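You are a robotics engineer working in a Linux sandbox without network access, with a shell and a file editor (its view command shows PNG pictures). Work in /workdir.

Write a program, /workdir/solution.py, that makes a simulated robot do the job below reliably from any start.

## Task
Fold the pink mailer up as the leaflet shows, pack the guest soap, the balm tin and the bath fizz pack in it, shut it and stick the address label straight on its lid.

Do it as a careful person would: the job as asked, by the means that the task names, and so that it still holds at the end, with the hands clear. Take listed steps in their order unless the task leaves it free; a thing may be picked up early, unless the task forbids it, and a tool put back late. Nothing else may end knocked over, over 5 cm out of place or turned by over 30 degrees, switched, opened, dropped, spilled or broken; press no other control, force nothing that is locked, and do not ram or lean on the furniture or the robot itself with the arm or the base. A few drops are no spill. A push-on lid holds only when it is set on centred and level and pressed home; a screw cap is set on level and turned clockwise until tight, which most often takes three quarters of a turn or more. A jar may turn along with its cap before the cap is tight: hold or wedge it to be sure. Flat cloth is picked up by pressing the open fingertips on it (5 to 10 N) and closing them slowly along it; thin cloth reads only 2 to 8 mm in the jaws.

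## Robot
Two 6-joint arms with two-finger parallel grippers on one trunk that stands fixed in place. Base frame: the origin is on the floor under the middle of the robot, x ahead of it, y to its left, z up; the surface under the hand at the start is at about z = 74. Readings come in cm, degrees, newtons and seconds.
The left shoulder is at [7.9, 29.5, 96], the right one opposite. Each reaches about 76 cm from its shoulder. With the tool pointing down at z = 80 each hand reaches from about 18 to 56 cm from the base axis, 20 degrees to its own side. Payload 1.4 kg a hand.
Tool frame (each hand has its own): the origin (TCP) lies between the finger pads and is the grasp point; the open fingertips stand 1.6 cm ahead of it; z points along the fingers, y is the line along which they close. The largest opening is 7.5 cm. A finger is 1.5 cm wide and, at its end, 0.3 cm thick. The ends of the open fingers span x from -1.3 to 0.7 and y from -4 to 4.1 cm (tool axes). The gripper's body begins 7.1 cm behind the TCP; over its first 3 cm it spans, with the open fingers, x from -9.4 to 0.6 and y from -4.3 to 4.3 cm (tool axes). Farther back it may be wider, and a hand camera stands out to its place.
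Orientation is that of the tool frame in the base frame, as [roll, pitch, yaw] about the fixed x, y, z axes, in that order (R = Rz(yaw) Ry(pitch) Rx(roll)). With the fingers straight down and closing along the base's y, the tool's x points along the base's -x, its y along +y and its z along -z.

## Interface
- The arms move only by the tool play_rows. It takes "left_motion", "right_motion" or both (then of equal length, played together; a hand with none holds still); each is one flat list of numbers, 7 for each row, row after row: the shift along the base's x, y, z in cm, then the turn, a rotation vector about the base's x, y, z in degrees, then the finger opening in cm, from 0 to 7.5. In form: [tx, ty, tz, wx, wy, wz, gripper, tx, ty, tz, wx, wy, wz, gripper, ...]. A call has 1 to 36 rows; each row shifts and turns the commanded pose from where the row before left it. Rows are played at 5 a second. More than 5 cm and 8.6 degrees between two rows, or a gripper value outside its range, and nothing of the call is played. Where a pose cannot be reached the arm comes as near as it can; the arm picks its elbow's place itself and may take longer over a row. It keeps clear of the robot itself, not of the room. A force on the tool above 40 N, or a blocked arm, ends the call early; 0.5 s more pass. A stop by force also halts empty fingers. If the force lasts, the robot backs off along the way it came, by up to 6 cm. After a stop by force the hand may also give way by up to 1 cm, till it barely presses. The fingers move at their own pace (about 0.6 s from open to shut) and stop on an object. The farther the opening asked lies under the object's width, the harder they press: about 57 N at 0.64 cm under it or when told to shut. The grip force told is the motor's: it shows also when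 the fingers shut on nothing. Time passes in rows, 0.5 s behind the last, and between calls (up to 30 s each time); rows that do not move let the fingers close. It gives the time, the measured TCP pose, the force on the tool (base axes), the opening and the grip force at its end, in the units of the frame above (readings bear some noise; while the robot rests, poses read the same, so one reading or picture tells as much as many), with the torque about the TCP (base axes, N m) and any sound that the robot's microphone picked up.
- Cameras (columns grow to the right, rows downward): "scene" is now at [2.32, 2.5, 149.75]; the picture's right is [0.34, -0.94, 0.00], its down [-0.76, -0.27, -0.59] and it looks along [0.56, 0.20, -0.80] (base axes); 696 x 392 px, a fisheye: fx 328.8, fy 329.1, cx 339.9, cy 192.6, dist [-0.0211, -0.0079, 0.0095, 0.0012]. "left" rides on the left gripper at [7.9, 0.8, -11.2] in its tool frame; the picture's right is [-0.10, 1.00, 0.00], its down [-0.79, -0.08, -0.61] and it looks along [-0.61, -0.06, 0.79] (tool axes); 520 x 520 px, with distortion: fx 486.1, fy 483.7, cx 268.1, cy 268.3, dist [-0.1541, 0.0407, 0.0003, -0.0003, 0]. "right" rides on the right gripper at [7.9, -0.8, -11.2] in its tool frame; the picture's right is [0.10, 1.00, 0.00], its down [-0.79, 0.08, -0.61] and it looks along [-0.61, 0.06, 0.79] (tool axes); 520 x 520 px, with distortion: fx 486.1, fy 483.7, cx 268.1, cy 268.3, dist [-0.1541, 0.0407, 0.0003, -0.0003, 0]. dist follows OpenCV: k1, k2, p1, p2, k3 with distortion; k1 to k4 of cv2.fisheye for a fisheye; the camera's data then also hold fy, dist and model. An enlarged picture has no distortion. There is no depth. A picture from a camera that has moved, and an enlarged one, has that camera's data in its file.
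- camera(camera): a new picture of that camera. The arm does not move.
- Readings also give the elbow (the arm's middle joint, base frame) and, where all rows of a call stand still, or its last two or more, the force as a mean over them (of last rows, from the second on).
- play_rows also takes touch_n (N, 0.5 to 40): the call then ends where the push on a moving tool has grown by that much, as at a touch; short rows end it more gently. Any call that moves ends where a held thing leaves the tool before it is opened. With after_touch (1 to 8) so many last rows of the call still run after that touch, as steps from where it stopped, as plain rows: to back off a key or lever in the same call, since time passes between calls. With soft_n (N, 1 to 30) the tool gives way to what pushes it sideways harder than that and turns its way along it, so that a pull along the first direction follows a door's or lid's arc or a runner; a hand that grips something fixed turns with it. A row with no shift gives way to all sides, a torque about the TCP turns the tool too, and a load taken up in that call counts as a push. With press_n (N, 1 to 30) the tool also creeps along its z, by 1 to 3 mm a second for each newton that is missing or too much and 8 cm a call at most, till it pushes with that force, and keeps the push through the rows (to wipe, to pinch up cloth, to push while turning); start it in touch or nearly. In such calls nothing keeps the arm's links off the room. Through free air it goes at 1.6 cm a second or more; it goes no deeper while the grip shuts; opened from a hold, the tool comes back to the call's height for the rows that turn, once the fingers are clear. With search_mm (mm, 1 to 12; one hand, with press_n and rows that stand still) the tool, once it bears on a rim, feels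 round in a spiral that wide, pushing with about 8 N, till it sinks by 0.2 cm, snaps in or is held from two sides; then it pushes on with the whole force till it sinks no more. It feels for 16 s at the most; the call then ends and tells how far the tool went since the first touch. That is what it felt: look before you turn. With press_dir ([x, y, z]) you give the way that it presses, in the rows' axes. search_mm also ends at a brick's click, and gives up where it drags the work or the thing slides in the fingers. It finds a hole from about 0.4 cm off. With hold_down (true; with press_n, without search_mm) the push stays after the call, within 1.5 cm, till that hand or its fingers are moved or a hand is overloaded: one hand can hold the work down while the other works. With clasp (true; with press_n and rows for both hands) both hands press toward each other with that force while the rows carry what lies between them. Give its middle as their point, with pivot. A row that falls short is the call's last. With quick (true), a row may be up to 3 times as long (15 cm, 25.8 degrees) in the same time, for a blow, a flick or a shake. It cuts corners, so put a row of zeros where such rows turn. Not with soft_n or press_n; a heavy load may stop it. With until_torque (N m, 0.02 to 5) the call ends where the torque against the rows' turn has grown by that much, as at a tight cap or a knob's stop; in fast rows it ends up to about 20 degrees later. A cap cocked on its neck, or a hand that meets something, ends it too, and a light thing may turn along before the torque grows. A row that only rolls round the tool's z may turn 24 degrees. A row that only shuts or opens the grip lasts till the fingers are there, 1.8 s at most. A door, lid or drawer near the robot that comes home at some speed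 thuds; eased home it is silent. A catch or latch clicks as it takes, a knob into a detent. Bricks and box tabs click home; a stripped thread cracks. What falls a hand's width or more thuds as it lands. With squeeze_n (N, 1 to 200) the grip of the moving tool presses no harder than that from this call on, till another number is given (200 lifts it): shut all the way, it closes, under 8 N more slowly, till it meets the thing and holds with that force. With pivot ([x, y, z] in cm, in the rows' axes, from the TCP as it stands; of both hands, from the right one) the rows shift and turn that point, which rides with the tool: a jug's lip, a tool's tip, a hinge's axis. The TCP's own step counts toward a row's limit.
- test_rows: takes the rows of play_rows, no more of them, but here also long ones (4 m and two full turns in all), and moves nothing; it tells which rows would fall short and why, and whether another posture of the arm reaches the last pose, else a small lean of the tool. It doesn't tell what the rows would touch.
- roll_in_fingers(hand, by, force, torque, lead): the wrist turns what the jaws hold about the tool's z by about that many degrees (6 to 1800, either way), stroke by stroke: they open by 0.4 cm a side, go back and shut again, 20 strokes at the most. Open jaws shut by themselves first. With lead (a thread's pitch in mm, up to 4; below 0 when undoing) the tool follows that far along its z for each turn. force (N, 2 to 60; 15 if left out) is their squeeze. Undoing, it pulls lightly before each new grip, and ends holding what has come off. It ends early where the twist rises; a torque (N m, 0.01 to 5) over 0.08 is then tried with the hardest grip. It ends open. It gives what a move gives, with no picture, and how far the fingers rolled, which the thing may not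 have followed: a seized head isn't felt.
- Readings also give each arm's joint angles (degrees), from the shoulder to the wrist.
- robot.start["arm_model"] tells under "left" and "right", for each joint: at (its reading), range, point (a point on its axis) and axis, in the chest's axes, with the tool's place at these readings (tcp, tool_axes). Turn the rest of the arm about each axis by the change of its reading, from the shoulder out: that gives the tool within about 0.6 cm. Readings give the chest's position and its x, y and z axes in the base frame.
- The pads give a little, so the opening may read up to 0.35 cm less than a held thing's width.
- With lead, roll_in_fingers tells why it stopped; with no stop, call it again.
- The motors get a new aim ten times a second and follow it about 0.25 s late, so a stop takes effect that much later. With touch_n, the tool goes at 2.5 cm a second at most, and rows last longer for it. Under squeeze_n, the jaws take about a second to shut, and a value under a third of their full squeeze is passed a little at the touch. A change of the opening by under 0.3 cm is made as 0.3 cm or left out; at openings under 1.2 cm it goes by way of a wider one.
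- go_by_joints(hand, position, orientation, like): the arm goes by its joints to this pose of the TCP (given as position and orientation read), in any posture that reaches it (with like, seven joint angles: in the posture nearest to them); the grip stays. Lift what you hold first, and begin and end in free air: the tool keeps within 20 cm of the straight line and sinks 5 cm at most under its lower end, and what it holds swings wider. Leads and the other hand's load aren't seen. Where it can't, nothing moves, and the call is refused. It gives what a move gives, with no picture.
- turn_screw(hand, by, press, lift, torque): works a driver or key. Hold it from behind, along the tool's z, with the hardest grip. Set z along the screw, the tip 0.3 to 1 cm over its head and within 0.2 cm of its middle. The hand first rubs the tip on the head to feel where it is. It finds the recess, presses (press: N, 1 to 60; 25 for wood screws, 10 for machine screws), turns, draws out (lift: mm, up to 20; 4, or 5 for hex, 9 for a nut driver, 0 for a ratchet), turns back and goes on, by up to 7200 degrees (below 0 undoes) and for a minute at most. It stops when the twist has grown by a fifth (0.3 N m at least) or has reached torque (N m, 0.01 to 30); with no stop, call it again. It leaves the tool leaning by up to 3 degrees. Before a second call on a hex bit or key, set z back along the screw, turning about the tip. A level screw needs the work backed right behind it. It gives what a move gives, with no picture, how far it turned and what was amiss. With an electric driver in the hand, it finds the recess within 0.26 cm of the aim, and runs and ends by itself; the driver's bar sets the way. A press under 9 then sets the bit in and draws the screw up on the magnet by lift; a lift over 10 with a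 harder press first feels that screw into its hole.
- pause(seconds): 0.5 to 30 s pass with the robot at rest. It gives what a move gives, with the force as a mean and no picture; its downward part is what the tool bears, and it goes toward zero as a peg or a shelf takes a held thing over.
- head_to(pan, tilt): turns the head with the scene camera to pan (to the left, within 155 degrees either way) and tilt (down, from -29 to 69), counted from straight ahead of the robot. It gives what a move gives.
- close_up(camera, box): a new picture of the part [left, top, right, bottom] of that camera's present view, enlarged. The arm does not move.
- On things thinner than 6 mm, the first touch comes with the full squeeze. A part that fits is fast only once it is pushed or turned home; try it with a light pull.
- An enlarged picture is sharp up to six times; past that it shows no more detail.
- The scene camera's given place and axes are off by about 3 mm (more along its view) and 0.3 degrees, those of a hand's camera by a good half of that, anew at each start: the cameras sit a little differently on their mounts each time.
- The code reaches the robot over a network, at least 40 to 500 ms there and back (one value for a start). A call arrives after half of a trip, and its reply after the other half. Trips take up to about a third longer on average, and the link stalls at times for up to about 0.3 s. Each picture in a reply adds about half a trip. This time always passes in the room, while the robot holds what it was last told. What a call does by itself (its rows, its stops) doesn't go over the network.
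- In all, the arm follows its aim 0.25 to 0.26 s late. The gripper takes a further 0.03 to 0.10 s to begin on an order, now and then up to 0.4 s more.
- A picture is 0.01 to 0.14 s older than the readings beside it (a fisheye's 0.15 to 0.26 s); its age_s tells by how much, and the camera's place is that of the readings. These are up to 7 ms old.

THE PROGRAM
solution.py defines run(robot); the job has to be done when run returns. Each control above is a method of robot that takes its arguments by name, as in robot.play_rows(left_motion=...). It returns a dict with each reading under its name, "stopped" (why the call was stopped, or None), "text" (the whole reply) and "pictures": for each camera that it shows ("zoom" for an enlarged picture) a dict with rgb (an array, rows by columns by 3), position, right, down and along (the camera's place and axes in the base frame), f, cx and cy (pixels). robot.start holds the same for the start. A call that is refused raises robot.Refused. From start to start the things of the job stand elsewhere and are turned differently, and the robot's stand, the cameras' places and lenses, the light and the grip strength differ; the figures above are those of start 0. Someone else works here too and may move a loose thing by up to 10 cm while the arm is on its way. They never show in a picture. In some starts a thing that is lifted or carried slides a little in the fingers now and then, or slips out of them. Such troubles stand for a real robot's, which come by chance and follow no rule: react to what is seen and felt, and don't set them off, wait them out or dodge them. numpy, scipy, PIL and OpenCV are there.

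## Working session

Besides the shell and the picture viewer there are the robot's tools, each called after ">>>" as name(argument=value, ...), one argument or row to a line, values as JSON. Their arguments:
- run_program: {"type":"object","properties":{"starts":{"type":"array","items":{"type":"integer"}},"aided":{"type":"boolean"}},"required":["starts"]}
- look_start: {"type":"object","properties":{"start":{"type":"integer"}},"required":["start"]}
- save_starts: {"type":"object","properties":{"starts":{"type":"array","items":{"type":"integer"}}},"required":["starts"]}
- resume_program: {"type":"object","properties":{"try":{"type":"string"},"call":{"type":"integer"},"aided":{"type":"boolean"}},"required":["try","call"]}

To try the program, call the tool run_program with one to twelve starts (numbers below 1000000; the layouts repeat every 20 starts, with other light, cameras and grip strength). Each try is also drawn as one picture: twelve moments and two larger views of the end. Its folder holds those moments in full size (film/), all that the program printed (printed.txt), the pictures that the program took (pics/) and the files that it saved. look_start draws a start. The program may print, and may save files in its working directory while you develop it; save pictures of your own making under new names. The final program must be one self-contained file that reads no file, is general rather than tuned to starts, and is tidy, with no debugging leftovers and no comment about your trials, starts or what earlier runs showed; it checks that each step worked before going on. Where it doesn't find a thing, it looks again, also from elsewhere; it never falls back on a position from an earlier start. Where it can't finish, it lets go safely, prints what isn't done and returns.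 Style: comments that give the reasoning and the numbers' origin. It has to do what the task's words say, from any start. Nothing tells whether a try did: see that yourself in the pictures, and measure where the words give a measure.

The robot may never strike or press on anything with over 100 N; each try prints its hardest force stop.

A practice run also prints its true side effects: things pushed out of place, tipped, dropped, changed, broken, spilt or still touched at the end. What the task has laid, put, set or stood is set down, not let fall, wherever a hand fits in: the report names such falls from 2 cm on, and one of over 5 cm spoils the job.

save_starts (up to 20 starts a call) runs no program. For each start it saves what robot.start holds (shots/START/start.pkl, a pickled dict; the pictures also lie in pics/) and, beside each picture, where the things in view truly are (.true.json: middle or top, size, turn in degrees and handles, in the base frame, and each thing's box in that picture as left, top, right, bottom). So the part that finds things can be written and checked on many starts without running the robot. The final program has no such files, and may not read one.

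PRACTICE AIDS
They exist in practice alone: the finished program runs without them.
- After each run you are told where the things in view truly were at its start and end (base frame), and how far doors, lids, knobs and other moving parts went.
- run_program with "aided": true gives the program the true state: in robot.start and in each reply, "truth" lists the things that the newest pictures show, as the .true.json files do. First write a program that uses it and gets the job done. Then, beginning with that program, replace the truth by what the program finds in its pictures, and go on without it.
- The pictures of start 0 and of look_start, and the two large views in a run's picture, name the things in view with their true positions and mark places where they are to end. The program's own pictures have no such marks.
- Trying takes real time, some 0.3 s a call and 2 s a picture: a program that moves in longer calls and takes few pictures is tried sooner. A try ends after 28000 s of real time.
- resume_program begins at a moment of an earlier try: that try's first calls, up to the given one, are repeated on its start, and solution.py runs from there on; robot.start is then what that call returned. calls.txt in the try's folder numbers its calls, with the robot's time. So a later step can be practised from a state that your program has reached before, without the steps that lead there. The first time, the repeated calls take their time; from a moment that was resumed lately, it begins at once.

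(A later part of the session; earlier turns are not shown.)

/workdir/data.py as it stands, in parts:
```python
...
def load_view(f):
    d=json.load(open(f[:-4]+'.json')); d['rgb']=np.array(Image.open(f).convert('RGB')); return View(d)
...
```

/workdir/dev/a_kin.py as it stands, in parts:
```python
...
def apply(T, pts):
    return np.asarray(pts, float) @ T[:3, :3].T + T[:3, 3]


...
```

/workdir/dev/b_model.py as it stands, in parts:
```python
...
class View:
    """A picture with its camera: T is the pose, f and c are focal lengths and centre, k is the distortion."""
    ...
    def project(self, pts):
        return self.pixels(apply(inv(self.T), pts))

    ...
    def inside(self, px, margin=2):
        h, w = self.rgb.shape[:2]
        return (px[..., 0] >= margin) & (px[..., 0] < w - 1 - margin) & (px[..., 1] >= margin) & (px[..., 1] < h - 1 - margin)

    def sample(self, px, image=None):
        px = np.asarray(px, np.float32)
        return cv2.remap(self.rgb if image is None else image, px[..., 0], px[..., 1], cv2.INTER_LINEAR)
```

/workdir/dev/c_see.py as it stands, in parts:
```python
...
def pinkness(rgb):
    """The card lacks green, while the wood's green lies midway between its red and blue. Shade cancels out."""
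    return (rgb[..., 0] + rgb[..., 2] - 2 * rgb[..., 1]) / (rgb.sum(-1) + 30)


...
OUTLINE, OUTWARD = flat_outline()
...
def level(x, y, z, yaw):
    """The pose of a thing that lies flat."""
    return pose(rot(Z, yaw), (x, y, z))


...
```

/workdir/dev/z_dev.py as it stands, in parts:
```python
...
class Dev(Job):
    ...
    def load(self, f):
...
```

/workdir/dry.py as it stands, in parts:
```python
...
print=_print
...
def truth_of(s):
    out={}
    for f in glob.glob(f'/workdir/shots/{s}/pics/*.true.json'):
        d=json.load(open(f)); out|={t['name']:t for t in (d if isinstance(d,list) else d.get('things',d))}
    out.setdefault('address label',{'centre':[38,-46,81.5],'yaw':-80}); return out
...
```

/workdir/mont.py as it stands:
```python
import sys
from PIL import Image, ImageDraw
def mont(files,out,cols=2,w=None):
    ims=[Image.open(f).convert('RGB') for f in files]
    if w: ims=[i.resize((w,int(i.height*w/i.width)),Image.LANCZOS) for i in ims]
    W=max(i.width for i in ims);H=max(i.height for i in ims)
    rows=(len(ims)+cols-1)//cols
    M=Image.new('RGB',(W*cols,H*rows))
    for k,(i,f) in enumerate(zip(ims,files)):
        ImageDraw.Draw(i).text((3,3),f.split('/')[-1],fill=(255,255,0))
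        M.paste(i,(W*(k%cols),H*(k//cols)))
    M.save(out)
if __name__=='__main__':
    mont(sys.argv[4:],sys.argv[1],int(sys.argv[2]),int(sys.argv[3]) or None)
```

```bash
cd /workdir && sed -n '/^def pinkness/,/^class Likeness/p' dev/c_see.py | head -130; grep -n "^def \|^class " dev/c_see.py
```

```text
def pinkness(rgb):
    """The card lacks green, while the wood's green lies midway between its red and blue. Shade cancels out."""
    return (rgb[..., 0] + rgb[..., 2] - 2 * rgb[..., 1]) / (rgb.sum(-1) + 30)


def flat_mask(scale, size, turn=0.0):
    """The flat blank seen from above: rows run along x, columns along y, the base's middle in the centre."""
    mask = np.zeros((size, size), np.uint8)
    for panel in PANELS.values():
        pts = np.array(panel[3]) @ rot(Z, turn)[:2, :2].T
        cv2.fillPoly(mask, [np.round(16 * (pts[:, ::-1] * scale + size // 2)).astype(np.int32)], 1, shift=4)
    return mask


def flat_outline():
    """Points 3 mm apart on the blank's outline and their outward normals, without those in its narrow slits."""
    scale, size = 40, 2400
    mask = flat_mask(scale, size)
    c = max(cv2.findContours(mask, cv2.RETR_EXTERNAL, cv2.CHAIN_APPROX_NONE)[0], key=len)[:, 0, ::-1].astype(float)
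    t = np.roll(c, -5, 0) - np.roll(c, 5, 0)
    n = (np.c_[t[:, 1], -t[:, 0]] / (np.linalg.norm(t, axis=1)[:, None] + 1e-9))[::12]
    c = c[::12]
    free = mask[tuple((c + 0.6 * scale * n).astype(int).T)] == 0
    return np.c_[(c[free] - size // 2) / scale, np.full(free.sum(), CARD)], np.c_[n[free], np.zeros(free.sum())]


OUTLINE, OUTWARD = flat_outline()


def nudge(x):
    """The pose of a shift x[:3] and a turn x[3:6]."""
    return pose(from_rotvec(x[3:6]), x[:3])


def level(x, y, z, yaw):
    """The pose of a thing that lies flat."""
    return pose(rot(Z, yaw), (x, y, z))


def apart(A, B):
    """How far two places differ: cm of shift, with three degrees of turn counted as one."""
    return np.linalg.norm(between(A, B) / (1, 1, 1, 3, 3, 3))


def within(frame, place, length, width):
    """Whether a place lies within that length and width of a frame's origin."""
    return bool((abs(apply(inv(frame), place[:3, 3])[:2]) < (length, width)).all())


def yaw_of(T):
    return np.degrees(np.arctan2(T[1, 0], T[0, 0]))


def search_blank(view, table):
    """The flat blank's place anywhere on the table, or None: its shape has to be pink, and a 2 cm band around it must not be."""
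    scale, size = 2, 121
    x, y = np.meshgrid(np.arange(-20, 100, 1 / scale), np.arange(-70, 70, 1 / scale), indexing="ij")
    rgb = cv2.GaussianBlur(view.from_above(x, y, table), (0, 0), 0.8)
    p = pinkness(rgb)
    lit = rgb.mean(-1) > 90
    wood = np.percentile(p[lit & (x > 20) & (x < 65) & (abs(y) < 45)], 35)
    seen = ((p > wood + 0.05) & lit).astype(np.float32) - ((p < wood + 0.03) & lit)
    best = (-1,)
    for yaw in range(-180, 180, 3):
        mask = flat_mask(scale, size, yaw)
        template = 1.5 * mask.astype(np.float32) - 0.5 * cv2.dilate(mask, np.ones((9, 9))).astype(np.float32)
        _, score, _, (col, row) = cv2.minMaxLoc(cv2.matchTemplate(seen, template, cv2.TM_CCORR))
        at = row + size // 2, col + size // 2
        best = max(best, (score / abs(template).sum(), x[at], y[at], table, yaw))
    return level(*best[1:]) if best[0] > 0.35 else None


class Sighting:
    """The flat blank's outline matched in one picture; blank is its pose in the camera's frame. The edge is sought across the outline within ever
    shorter reaches (pixels): first as a change of colour, at last as the sharpest step. Dark areas are the robot."""

    def __init__(self, view, blank, reaches):
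        self.view, self.blank = view, blank
        rgb = view.rgb
        pink = cv2.GaussianBlur(rgb[..., 0] + rgb[..., 2] - 2 * rgb[..., 1], (0, 0), 1.2)
        box = np.ones((9, 9))
        dark = (rgb.mean(-1) < 0.5 * np.percentile(rgb.mean(-1), 80)).astype(np.uint8)
        hidden = cv2.dilate(cv2.morphologyEx(dark, cv2.MORPH_OPEN, box), box).astype(np.float32)
        x = np.zeros(6)
        for reach in reaches:
            p, along, out = (view.pixels(apply(self.blank, OUTLINE + 0.05 * d)) for d in (0, np.cross(Z, OUTWARD), OUTWARD))
            n = (along - p)[:, ::-1] * (-1, 1)
            n *= (np.sign(((out - p) * n).sum(1)) / (np.linalg.norm(n, axis=1) + 1e-9))[:, None]
            steps = np.linspace(-reach, reach, max(41, 2 * reach + 1))
            line = p[:, None] + steps[:, None] * n[:, None]
            if reach > 5:
                edge = -np.gradient(view.sample(line, pink), steps, axis=1)
            else:
                slope = np.gradient(view.sample(line), steps, axis=1)
                edge = np.linalg.norm(slope, axis=-1) * (slope[..., 2] < 0)
            clear = view.inside(line, 4) & (view.sample(line, hidden) < 0.1)
            edge *= clear
            k = edge.argmax(1)
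            visible = clear[:, len(steps) // 2]
            ok = (edge.max(1) > 3) & view.inside(p) & (k > 0) & (k < len(steps) - 1)
            self.points, self.normals, self.found = OUTLINE[ok], n[ok], line[ok, k[ok]]
            fit = least_squares(lambda x: np.r_[self.misfit(blank @ nudge(x)), x / (2, 2, 2, 4, 4, 4)], x, loss="cauchy", f_scale=reach / 6)
            x, self.blank = fit.x, blank @ nudge(fit.x)
        hits = (abs(self.misfit(self.blank)) < 1.5).sum()
        self.good = hits > 70 and hits > 0.7 * visible.sum()
        self.information = fit.jac.T @ fit.jac
        around = view.pixels(apply(self.blank, OUTLINE + 1.5 * OUTWARD))
        self.wood = np.median(view.sample(around[None])[0, ok], axis=0) if ok.any() else None

    def misfit(self, blank):
        return ((self.view.pixels(apply(blank, self.points)) - self.found) * self.normals).sum(1)


def cut_edges(name):
    """The sides of a panel that are no creases, as strips of the card's thickness, and the ways they face."""
    corners = np.array([(u, v, 0) for u, v in PANELS[name][3]], float)
    creases = [((*pivot, 0), axis) for other, (parent, pivot, axis, _) in PANELS.items() if parent and name in (other, parent)]
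    strips, facing = [], []
    for a, b in zip(corners, np.roll(corners, -1, 0)):
        if not any(abs(np.cross(np.array([a, b]) - pivot, axis)).max() < 0.25 for pivot, axis in creases):
            out = unit(np.cross(b - a, Z))
            strips.append(np.array([a, b, b, a]) + np.outer((1, 1, -1, -1), CARD / 2 * Z))
            facing.append(out * np.sign(out @ (a - corners.mean(0))))
    return corners, np.reshape(strips, (-1, 4, 3)), np.reshape(facing, (-1, 3))


SHAPES = {name: cut_edges(name) for name in PANELS}


def fill(image, px, value):
6:def pinkness(rgb):
11:def flat_mask(scale, size, turn=0.0):
20:def flat_outline():
35:def nudge(x):
40:def level(x, y, z, yaw):
45:def apart(A, B):
50:def within(frame, place, length, width):
55:def yaw_of(T):
59:def search_blank(view, table):
78:class Sighting:
119:def cut_edges(name):
135:def fill(image, px, value):
139:def shadow(view, bodies):
147:def climb(score, x, steps, rounds=4):
160:class Likeness:
234:def colours(rgb, wood):
250:def candidates(view, wood, name, z):
263:def match_thing(view, wood, name, guess, turns=(0,), near=False, hiding=()):
```

```bash
cd /workdir && python3 mont.py pics/m.png 2 640 keep/62/005_scene.png runs/134_start61/pics/005_scene.png; cat data.py; sed -n '160,232p' dev/c_see.py
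```

```text
"""offline data: exec(open('data.py').read())"""
import sys,glob
_argv=sys.argv; sys.argv=['x']; exec(open('/workdir/dry.py').read().split("if __name__")[0]); sys.argv=_argv
from PIL import Image, ImageDraw
def load_view(f):
    d=json.load(open(f[:-4]+'.json')); d['rgb']=np.array(Image.open(f).convert('RGB')); return View(d)
def pname(n): return n[12:].replace(' wall','').replace('lid wing','wing').replace(' flap','')
def looks(run):
    """(picture, job with arms, true box, true angles, fresh angle names) for each look of a run"""
    d=f'/workdir/runs/{run}'
    j=Dry(R0); j.load(sorted(glob.glob(d+'/ck_*.pkl'),key=os.path.getmtime)[-1])
    arms=[]
    with open(d+'/arms.pkl','rb') as f:
        try:
            while 1: arms.append(pickle.load(f))
        except EOFError: pass
    tr={n:t for n,p,t in map(json.loads,open(d+'/truths.jsonl'))}
    LONG={v:pname('pink mailer '+k) for k,v in SHORT.items()}
    for l in open(d+'/log.txt'):
        m=re.match(r'(\d+) @\S* (\d+) ',l)
        if not m: continue
        n=int(m[1]); t={x['name']:x for x in tr.get(n) or []}
        a=[x for x in arms if x[0]<n]
        if 'pink mailer' not in t or not a: continue
        for h in HANDS: j.arm[h].__dict__.update(a[-1][1][h])
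        ang=dict.fromkeys(PANELS,0.)
        for k,v in re.findall(r'(tuck flap|\w+)[=~](-?\d+)',l): ang[LONG.get(k,'tuck')]=float(v)
        fresh=[pname(k) for k,x in t.items() if 'now' in x]
        ang|={pname(k):x['now'] for k,x in t.items() if 'now' in x}
        v=load_view(glob.glob(f'{d}/pics/{m[2]}_zoom.png')[0]); v.T=v.T@j.scene_mount
        b=t['pink mailer']; j.truth=t
        yield m[2],v,j,level(*b['centre'][:2],j.table,b['yaw']+90),ang,fresh
def sheet(ims,cols,w,out='/workdir/pics/m.png'):
    ims=[Image.fromarray(np.clip(i,0,255).astype(np.uint8)).convert('RGB') for i in ims]
    h=int(w*ims[0].size[1]/ims[0].size[0]); o=Image.new('RGB',(cols*w,-(-len(ims)//cols)*h))
    for k,i in enumerate(ims): o.paste(i.resize((w,h),Image.LANCZOS),(k%cols*w,k//cols*h))
    o.save(out)
def at_call(run,n,ck=None):
    """job (arms as at call n) and the view taken by call n, and its truth"""
    d=f'/workdir/runs/{run}'; j=Dry(R0)
    cks=[(pickle.load(open(f,'rb'))['ncall'],f) for f in glob.glob(d+'/ck_*.pkl')]; j.load(max(c for c in cks if c[0]<=n)[1])
    with open(d+'/arms.pkl','rb') as f:
        try:
            while (x:=pickle.load(f))[0]<n:
                for h in HANDS: j.arm[h].__dict__.update(x[1][h])
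                j.box=x[2]
        except EOFError: pass
    _,p,t=[x for x in map(json.loads,open(d+'/truths.jsonl')) if x[0]==n][0]
    v=load_view(f'{d}/pics/{p}'); cam=p[4:-4]
    if cam in HANDS: a=j.arm[cam]; v.T=a.now@inv(a.read)@v.T@a.mount
    else: v.T=v.T@j.scene_mount
    return j,v,{x['name']:x for x in t or []}
def outline(im,v,pts,c=(255,0,0)):
    cv2.polylines(im,[cv2.convexHull(v.project(pts).astype(np.float32)).astype(np.int32)],True,c,1); return im
def arms(run):
    out={}
    with open(f'/workdir/runs/{run}/arms.pkl','rb') as f:
        try:
            while 1: x=pickle.load(f); out[x[0]]=x
        except EOFError: pass
    return out

def seen(pattern,kind=None):
    """records of perception calls"""
    for f in sorted(glob.glob(f'/workdir/runs/{pattern}/seen.pkl')):
        with open(f,'rb') as h:
            while 1:
                try: d=pickle.load(h)
                except EOFError: break
                if kind and d['kind']!=kind: continue
                v=View.__new__(View); v.__dict__.update(d['view']); v.rgb=cv2.imdecode(d['jpg'],1)[...,::-1].astype(np.float32)
                d['view']=v; d['run']=f.split('/')[-2]
                m=d['truth'].get('pink mailer')
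                if m: d['tbox']=level(*m['centre'][:2],d['table'],m['yaw']+90); d['tang']=dict.fromkeys(PANELS,0.)|{pname(k):x['now'] for k,x in d['truth'].items() if 'now' in x}
                yield __import__('types').SimpleNamespace(**d)
class Likeness:
    """How well a drawing of the mailer matches a picture. Its faces are pink; its cut edges show the flutes as a fine, hard pattern."""

    def __init__(self, view, wood, hiding):
        self.view = view.halved()
        grey, square = np.log(cv2.GaussianBlur(view.rgb[..., 1], (0, 0), 0.7) + 15), np.ones((7, 7))
        rough = cv2.morphologyEx(grey, cv2.MORPH_CLOSE, square) - cv2.morphologyEx(grey, cv2.MORPH_OPEN, square)
        free = 1 - cv2.dilate(shadow(self.view, hiding), square)
        # The card's pinkness lies about 0.1 over the wood's, so the line between them is drawn at 0.05.
        pink = np.clip((pinkness(self.view.rgb) - pinkness(wood) - 0.05) / 0.03, -1, 1).astype(np.float32)
        closed = cv2.morphologyEx(pink, cv2.MORPH_CLOSE, square[:5, :5])
        self.face = pink * free
        self.edge = cv2.GaussianBlur(np.clip(halved(rough) / 0.2 - 0.4, 0, 3) + closed - pink - 1, (0, 0), 0.7) * free

    def drawing(self, box, angles):
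        """1 on faces and 2 on cut edges; the higher panels cover the lower."""
        image = np.zeros(self.face.shape, np.uint8)
        poses, seen = panel_poses(angles), inv(self.view.T) @ box
        for name in sorted(PANELS, key=lambda name: apply(poses[name], SHAPES[name][0])[:, 2].mean()):
            (corners, strips, facing), T = SHAPES[name], seen @ poses[name]
            fill(image, self.view.pixels(apply(T, corners)), 1)
            for strip in self.view.pixels(apply(T, strips[facing @ unit(inv(T)[:3, 3]) > 0.55])):
                fill(image, strip, 2)
        return image

    def score(self, box, angles):
        image = self.drawing(box, angles)
        return self.face[image == 1].sum() + self.edge[image == 2].sum()

    def share(self, box, angles):
        """The share of the drawn faces that is pink in the picture."""
        seen = self.face[self.drawing(box, angles) == 1]
        return (seen > 0).sum() / max(1, np.count_nonzero(seen))

    def placed(self, box, angles):
        """The best match anywhere in the picture; one that lies far from the expected place must be clearly better."""
        found = [box]
        for turn in range(-40, 41, 8):
            turned = box @ pose(rot(Z, turn))
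            overlap = cv2.matchTemplate(np.pad(self.face, 90), (self.drawing(turned, angles) > 0).astype(np.float32), cv2.TM_CCORR)
            turned[:3, 3] = self.view.on_level(self.view.project(box[:3, 3]) + cv2.minMaxLoc(overlap)[3] - 90, box[2, 3])
            found.append(turned)
        return max(found, key=lambda place: self.score(place, angles) - 150 * min(8, apart(place, box)))

    def fit(self, box, angles, loose):
        """The mailer's place and the angles of the loose panels."""
        def state(x):
            return box @ level(x[0], x[1], 0, x[2]), angles | dict(zip(loose, x[3:] + coupling * x[0]))

        def score(x):
            return self.score(*state(x)) - 0.5 * abs(x[3:] - expected).sum()

        # The upright lid (16 cm with its tuck) leans by 3.6 degrees against each cm of shift, so that its top edge keeps its match.
        expected, coupling = np.array([angles[name] for name in loose]), np.array([3.6 * (name == "lid") for name in loose])
        box, x = self.placed(box, angles), np.r_[0., 0, 0, expected]
        for _ in range(2):
            for k, name in enumerate(loose, 3):
                x = max([x] + [np.r_[x[:k], angle, x[k + 1:]] for angle in range(-60 * ("front ear" in name), 121, 2)], key=score)
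            x, _ = climb(score, x, [0.4, 0.4, 2] + [4] * len(loose))
        return state(x)


LABEL, TIN, UPTURNED = "address label", "balm tin", "upturned tin"
# Length, width (across which they are gripped) and height, measured in enlarged pictures. Only the tin's lid is yellow.
GIFTS = {"guest soap": (4.0, 6.2, 2.2), "bath fizz pack": (7.8, 3.8, 2.4), TIN: (4.7, 4.7, 2.1)}
BODIES = {name: block((-a / 2, a / 2), (-b / 2, b / 2), (0, c)) for name, (a, b, c) in (GIFTS | {LABEL: (9, 6, 0)}).items()}
BODIES[TIN] = drum((0, 0, 0), (0, 0, 2.1), 2.35, 24)
COLOURED = BODIES | {TIN: drum((0, 0, 1.2), (0, 0, 2.1), 2.35, 24), UPTURNED: BODIES[TIN]}
GLOSSY = {TIN: COLOURED[TIN][24:], UPTURNED: drum((0, 0, 0.9), (0, 0, 2.1), 2.35, 24)}
# In the label's frame: the label's first 2.7 cm jut out over the feeder's edge.
FEEDER = block((-1.8, 9.7), (-6, 6), (-7.5, 0))
BOARD = block((-11.5, 11.5), (-6, 6), (0, 0.8))
```

View /workdir/pics/m.png

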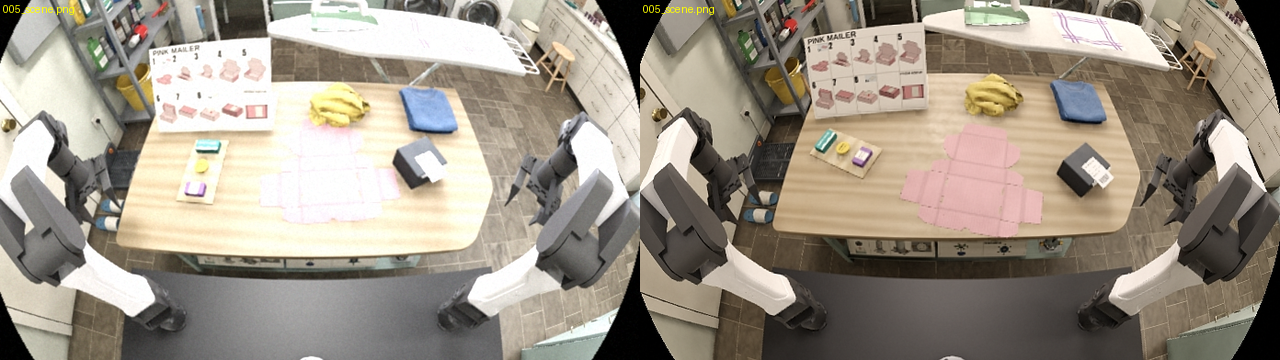

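>>> save_starts(
  starts=[62,200,201,202,203,204,205,206,207,208,209,210,211,212,213,214,215,216,217,218],
)

```text
shots/62: start.pkl, pics/000_scene.true.json, pics/000_right.true.json, pics/000_left.true.json
shots/200: start.pkl, pics/000_scene.true.json, pics/000_right.true.json, pics/000_left.true.json
shots/201: start.pkl, pics/000_scene.true.json, pics/000_right.true.json, pics/000_left.true.json
shots/202: start.pkl, pics/000_scene.true.json, pics/000_right.true.json, pics/000_left.true.json
shots/203: start.pkl, pics/000_scene.true.json, pics/000_right.true.json, pics/000_left.true.json
shots/204: start.pkl, pics/000_scene.true.json, pics/000_right.true.json, pics/000_left.true.json
shots/205: start.pkl, pics/000_scene.true.json, pics/000_right.true.json, pics/000_left.true.json
shots/206: start.pkl, pics/000_scene.true.json, pics/000_right.true.json, pics/000_left.true.json
shots/207: start.pkl, pics/000_scene.true.json, pics/000_right.true.json, pics/000_left.true.json
shots/208: start.pkl, pics/000_scene.true.json, pics/000_right.true.json, pics/000_left.true.json
shots/209: start.pkl, pics/000_scene.true.json, pics/000_right.true.json, pics/000_left.true.json
shots/210: start.pkl, pics/000_scene.true.json, pics/000_right.true.json, pics/000_left.true.json
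shots/211: start.pkl, pics/000_scene.true.json, pics/000_right.true.json, pics/000_left.true.json
shots/212: start.pkl, pics/000_scene.true.json, pics/000_right.true.json, pics/000_left.true.json
shots/213: start.pkl, pics/000_scene.true.json, pics/000_right.true.json, pics/000_left.true.json
shots/214: start.pkl, pics/000_scene.true.json, pics/000_right.true.json, pics/000_left.true.json
shots/215: start.pkl, pics/000_scene.true.json, pics/000_right.true.json, pics/000_left.true.json
shots/216: start.pkl, pics/000_scene.true.json, pics/000_right.true.json, pics/000_left.true.json
shots/217: start.pkl, pics/000_scene.true.json, pics/000_right.true.json, pics/000_left.true.json
shots/218: start.pkl, pics/000_scene.true.json, pics/000_right.true.json, pics/000_left.true.json
```

```bash
cd /workdir && cat > /tmp/c.py <<'E'
exec(open('/workdir/data.py').read())
box=level(45.6,-5.5,74,3)
for f in sorted(glob.glob('keep/62/0[01]*_scene.png'))[:5]:
    v=load_view(f)
    a=v.sample(v.project(apply(box,OUTLINE-1.5*OUTWARD))[None])[0]; b=v.sample(v.project(apply(box,OUTLINE+1.5*OUTWARD))[None])[0]
    print(f,np.percentile(a,(10,50,90),axis=0).round().tolist(),np.percentile(b,(10,50,90),axis=0).round().tolist(),v.rgb.mean())
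E
python3 /tmp/c.py
```

```text
keep/62/000_scene.png [[51.0, 50.0, 45.0], [254.0, 238.0, 242.0], [255.0, 255.0, 255.0]] [[60.0, 55.0, 54.0], [252.0, 241.0, 206.0], [255.0, 255.0, 246.0]] 169.8468
keep/62/005_scene.png [[251.0, 221.0, 190.0], [254.0, 250.0, 253.0], [255.0, 255.0, 255.0]] [[222.0, 200.0, 154.0], [254.0, 251.0, 225.0], [255.0, 255.0, 245.0]] 170.6131
keep/62/008_scene.png [[251.0, 227.0, 184.0], [254.0, 251.0, 253.0], [255.0, 255.0, 255.0]] [[224.0, 201.0, 152.0], [254.0, 251.0, 223.0], [255.0, 255.0, 246.0]] 177.97112
keep/62/011_scene.png [[250.0, 224.0, 193.0], [254.0, 250.0, 253.0], [255.0, 255.0, 255.0]] [[225.0, 201.0, 157.0], [254.0, 250.0, 222.0], [255.0, 255.0, 243.0]] 174.40305
keep/62/014_scene.png [[251.0, 221.0, 184.0], [254.0, 249.0, 253.0], [255.0, 255.0, 255.0]] [[221.0, 198.0, 153.0], [254.0, 250.0, 223.0], [255.0, 255.0, 245.0]] 164.43628
```

>>> save_starts(
  starts=[219,220,221,222,223,224,225,226,227,228,229,230,231,232,233,234,235,236,237,238],
)

```text
shots/219: start.pkl, pics/000_scene.true.json, pics/000_right.true.json, pics/000_left.true.json
shots/220: start.pkl, pics/000_scene.true.json, pics/000_right.true.json, pics/000_left.true.json
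shots/221: start.pkl, pics/000_scene.true.json, pics/000_right.true.json, pics/000_left.true.json
shots/222: start.pkl, pics/000_scene.true.json, pics/000_right.true.json, pics/000_left.true.json
shots/223: start.pkl, pics/000_scene.true.json, pics/000_right.true.json, pics/000_left.true.json
shots/224: start.pkl, pics/000_scene.true.json, pics/000_right.true.json, pics/000_left.true.json
shots/225: start.pkl, pics/000_scene.true.json, pics/000_right.true.json, pics/000_left.true.json
shots/226: start.pkl, pics/000_scene.true.json, pics/000_right.true.json, pics/000_left.true.json
shots/227: start.pkl, pics/000_scene.true.json, pics/000_right.true.json, pics/000_left.true.json
shots/228: start.pkl, pics/000_scene.true.json, pics/000_right.true.json, pics/000_left.true.json
shots/229: start.pkl, pics/000_scene.true.json, pics/000_right.true.json, pics/000_left.true.json
shots/230: start.pkl, pics/000_scene.true.json, pics/000_right.true.json, pics/000_left.true.json
shots/231: start.pkl, pics/000_scene.true.json, pics/000_right.true.json, pics/000_left.true.json
shots/232: start.pkl, pics/000_scene.true.json, pics/000_right.true.json, pics/000_left.true.json
shots/233: start.pkl, pics/000_scene.true.json, pics/000_right.true.json, pics/000_left.true.json
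shots/234: start.pkl, pics/000_scene.true.json, pics/000_right.true.json, pics/000_left.true.json
shots/235: start.pkl, pics/000_scene.true.json, pics/000_right.true.json, pics/000_left.true.json
shots/236: start.pkl, pics/000_scene.true.json, pics/000_right.true.json, pics/000_left.true.json
shots/237: start.pkl, pics/000_scene.true.json, pics/000_right.true.json, pics/000_left.true.json
shots/238: start.pkl, pics/000_scene.true.json, pics/000_right.true.json, pics/000_left.true.json
```

>>> save_starts(
  starts=[239,240,241,242,243,244,245,246,247,248,249,250,251,252,253,254,255,256,257,258],
)

```text
shots/239: start.pkl, pics/000_scene.true.json, pics/000_right.true.json, pics/000_left.true.json
shots/240: start.pkl, pics/000_scene.true.json, pics/000_right.true.json, pics/000_left.true.json
shots/241: start.pkl, pics/000_scene.true.json, pics/000_right.true.json, pics/000_left.true.json
shots/242: start.pkl, pics/000_scene.true.json, pics/000_right.true.json, pics/000_left.true.json
shots/243: start.pkl, pics/000_scene.true.json, pics/000_right.true.json, pics/000_left.true.json
shots/244: start.pkl, pics/000_scene.true.json, pics/000_right.true.json, pics/000_left.true.json
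shots/245: start.pkl, pics/000_scene.true.json, pics/000_right.true.json, pics/000_left.true.json
shots/246: start.pkl, pics/000_scene.true.json, pics/000_right.true.json, pics/000_left.true.json
shots/247: start.pkl, pics/000_scene.true.json, pics/000_right.true.json, pics/000_left.true.json
shots/248: start.pkl, pics/000_scene.true.json, pics/000_right.true.json, pics/000_left.true.json
shots/249: start.pkl, pics/000_scene.true.json, pics/000_right.true.json, pics/000_left.true.json
shots/250: start.pkl, pics/000_scene.true.json, pics/000_right.true.json, pics/000_left.true.json
shots/251: start.pkl, pics/000_scene.true.json, pics/000_right.true.json, pics/000_left.true.json
shots/252: start.pkl, pics/000_scene.true.json, pics/000_right.true.json, pics/000_left.true.json
shots/253: start.pkl, pics/000_scene.true.json, pics/000_right.true.json, pics/000_left.true.json
shots/254: start.pkl, pics/000_scene.true.json, pics/000_right.true.json, pics/000_left.true.json
shots/255: start.pkl, pics/000_scene.true.json, pics/000_right.true.json, pics/000_left.true.json
shots/256: start.pkl, pics/000_scene.true.json, pics/000_right.true.json, pics/000_left.true.json
shots/257: start.pkl, pics/000_scene.true.json, pics/000_right.true.json, pics/000_left.true.json
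shots/258: start.pkl, pics/000_scene.true.json, pics/000_right.true.json, pics/000_left.true.json
```

>>> save_starts(
  starts=[259,260,261,262,263,264,265,266,267,268,269,270,271,272,273,274,275,276,277,278],
)

```text
shots/259: start.pkl, pics/000_scene.true.json, pics/000_right.true.json, pics/000_left.true.json
shots/260: start.pkl, pics/000_scene.true.json, pics/000_right.true.json, pics/000_left.true.json
shots/261: start.pkl, pics/000_scene.true.json, pics/000_right.true.json, pics/000_left.true.json
shots/262: start.pkl, pics/000_scene.true.json, pics/000_right.true.json, pics/000_left.true.json
shots/263: start.pkl, pics/000_scene.true.json, pics/000_right.true.json, pics/000_left.true.json
shots/264: start.pkl, pics/000_scene.true.json, pics/000_right.true.json, pics/000_left.true.json
shots/265: start.pkl, pics/000_scene.true.json, pics/000_right.true.json, pics/000_left.true.json
shots/266: start.pkl, pics/000_scene.true.json, pics/000_right.true.json, pics/000_left.true.json
shots/267: start.pkl, pics/000_scene.true.json, pics/000_right.true.json, pics/000_left.true.json
shots/268: start.pkl, pics/000_scene.true.json, pics/000_right.true.json, pics/000_left.true.json
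shots/269: start.pkl, pics/000_scene.true.json, pics/000_right.true.json, pics/000_left.true.json
shots/270: start.pkl, pics/000_scene.true.json, pics/000_right.true.json, pics/000_left.true.json
shots/271: start.pkl, pics/000_scene.true.json, pics/000_right.true.json, pics/000_left.true.json
shots/272: start.pkl, pics/000_scene.true.json, pics/000_right.true.json, pics/000_left.true.json
shots/273: start.pkl, pics/000_scene.true.json, pics/000_right.true.json, pics/000_left.true.json
shots/274: start.pkl, pics/000_scene.true.json, pics/000_right.true.json, pics/000_left.true.json
shots/275: start.pkl, pics/000_scene.true.json, pics/000_right.true.json, pics/000_left.true.json
shots/276: start.pkl, pics/000_scene.true.json, pics/000_right.true.json, pics/000_left.true.json
shots/277: start.pkl, pics/000_scene.true.json, pics/000_right.true.json, pics/000_left.true.json
shots/278: start.pkl, pics/000_scene.true.json, pics/000_right.true.json, pics/000_left.true.json
```

>>> save_starts(
  starts=[279,280,281,282,283,284,285,286,287,288,289,290,291,292,293,294,295,296,297,298],
)

```text
shots/279: start.pkl, pics/000_scene.true.json, pics/000_right.true.json, pics/000_left.true.json
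shots/280: start.pkl, pics/000_scene.true.json, pics/000_right.true.json, pics/000_left.true.json
shots/281: start.pkl, pics/000_scene.true.json, pics/000_right.true.json, pics/000_left.true.json
shots/282: start.pkl, pics/000_scene.true.json, pics/000_right.true.json, pics/000_left.true.json
shots/283: start.pkl, pics/000_scene.true.json, pics/000_right.true.json, pics/000_left.true.json
shots/284: start.pkl, pics/000_scene.true.json, pics/000_right.true.json, pics/000_left.true.json
shots/285: start.pkl, pics/000_scene.true.json, pics/000_right.true.json, pics/000_left.true.json
shots/286: start.pkl, pics/000_scene.true.json, pics/000_right.true.json, pics/000_left.true.json
shots/287: start.pkl, pics/000_scene.true.json, pics/000_right.true.json, pics/000_left.true.json
shots/288: start.pkl, pics/000_scene.true.json, pics/000_right.true.json, pics/000_left.true.json
shots/289: start.pkl, pics/000_scene.true.json, pics/000_right.true.json, pics/000_left.true.json
shots/290: start.pkl, pics/000_scene.true.json, pics/000_right.true.json, pics/000_left.true.json
shots/291: start.pkl, pics/000_scene.true.json, pics/000_right.true.json, pics/000_left.true.json
shots/292: start.pkl, pics/000_scene.true.json, pics/000_right.true.json, pics/000_left.true.json
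shots/293: start.pkl, pics/000_scene.true.json, pics/000_right.true.json, pics/000_left.true.json
shots/294: start.pkl, pics/000_scene.true.json, pics/000_right.true.json, pics/000_left.true.json
shots/295: start.pkl, pics/000_scene.true.json, pics/000_right.true.json, pics/000_left.true.json
shots/296: start.pkl, pics/000_scene.true.json, pics/000_right.true.json, pics/000_left.true.json
shots/297: start.pkl, pics/000_scene.true.json, pics/000_right.true.json, pics/000_left.true.json
shots/298: start.pkl, pics/000_scene.true.json, pics/000_right.true.json, pics/000_left.true.json
```

```bash
cd /workdir && cat > light.py <<'E'
"""exposure statistics over the saved starts"""
exec(open('/workdir/data.py').read())
rows=[]
for d in sorted(glob.glob('shots/*'),key=lambda d:int(d[6:])):
    s=int(d[6:]); t=truth_of(s).get('pink mailer') or truth_of(s%20)['pink mailer']; box=level(*t['centre'][:2],74,t['yaw']+90)
    st=pickle.load(open(d+'/start.pkl','rb'))
    for cam in ('scene','left','right'):
        v=View(st['pictures'][cam]); out=[]
        for k in (-2,2.5):
            px=v.project(apply(box,OUTLINE+k*OUTWARD)); c=v.sample(px[None])[0][v.inside(px)]
            c=c[(c.mean(1)>.6*np.percentile(c.mean(1),90))&(c[:,0]>=c[:,2])] if len(c) else c
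            out.append(np.median(c,0) if len(c)>25 else None)
        if all(o is not None for o in out): rows.append((cam,s,*out))
pickle.dump(rows,open('/tmp/light.pkl','wb'))
for cams in (('scene',),('left','right')):
    R=sorted([r for r in rows if r[0] in cams],key=lambda r:r[2][1]+r[3][1]); print(cams,len(R),np.percentile([r[3][1] for r in R],(5,25,50,75,90,95)))
    for cam,s,a,b in R[:3]+R[-9:]: print(cam[0],s,a.round().astype(int),b.round().astype(int),round(float(pinkness(a)-pinkness(b)),3))
E
python3 light.py
```

```text
('scene',) 140 [161.49 171.02 179.32 189.61 199.49 209.9 ]
s 246 [195 159 158] [160 145 116] 0.097
s 284 [195 158 158] [169 151 125] 0.084
s 256 [209 162 157] [175 148 118] 0.084
s 13 [241 207 200] [219 206 171] 0.076
s 223 [250 213 214] [224 207 180] 0.07
s 5 [255 214 211] [232 212 176] 0.076
s 221 [252 217 219] [232 220 192] 0.073
s 249 [254 221 222] [234 217 190] 0.062
s 25 [254 224 230] [232 224 198] 0.076
s 217 [254 224 223] [248 228 190] 0.066
s 231 [255 237 244] [245 240 213] 0.063
s 62 [254 238 246] [254 253 228] 0.062
('left', 'right') 188 [153.42 167.67 176.76 189.8  198.5  206.26]
l 295 [162 134 132] [143 130 107] 0.08
r 257 [187 147 145] [159 142 113] 0.098
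r 7 [183 149 148] [160 142 118] 0.081
l 263 [254 212 204] [228 200 159] 0.072
r 229 [249 210 219] [219 203 183] 0.076
r 247 [254 210 207] [234 206 170] 0.072
l 266 [254 217 212] [229 210 174] 0.07
l 258 [255 218 221] [231 216 188] 0.075
r 281 [254 222 230] [226 214 188] 0.074
r 227 [254 226 222] [245 220 188] 0.046
l 252 [255 228 228] [247 229 200] 0.053
l 237 [255 237 237] [254 238 208] 0.043
```

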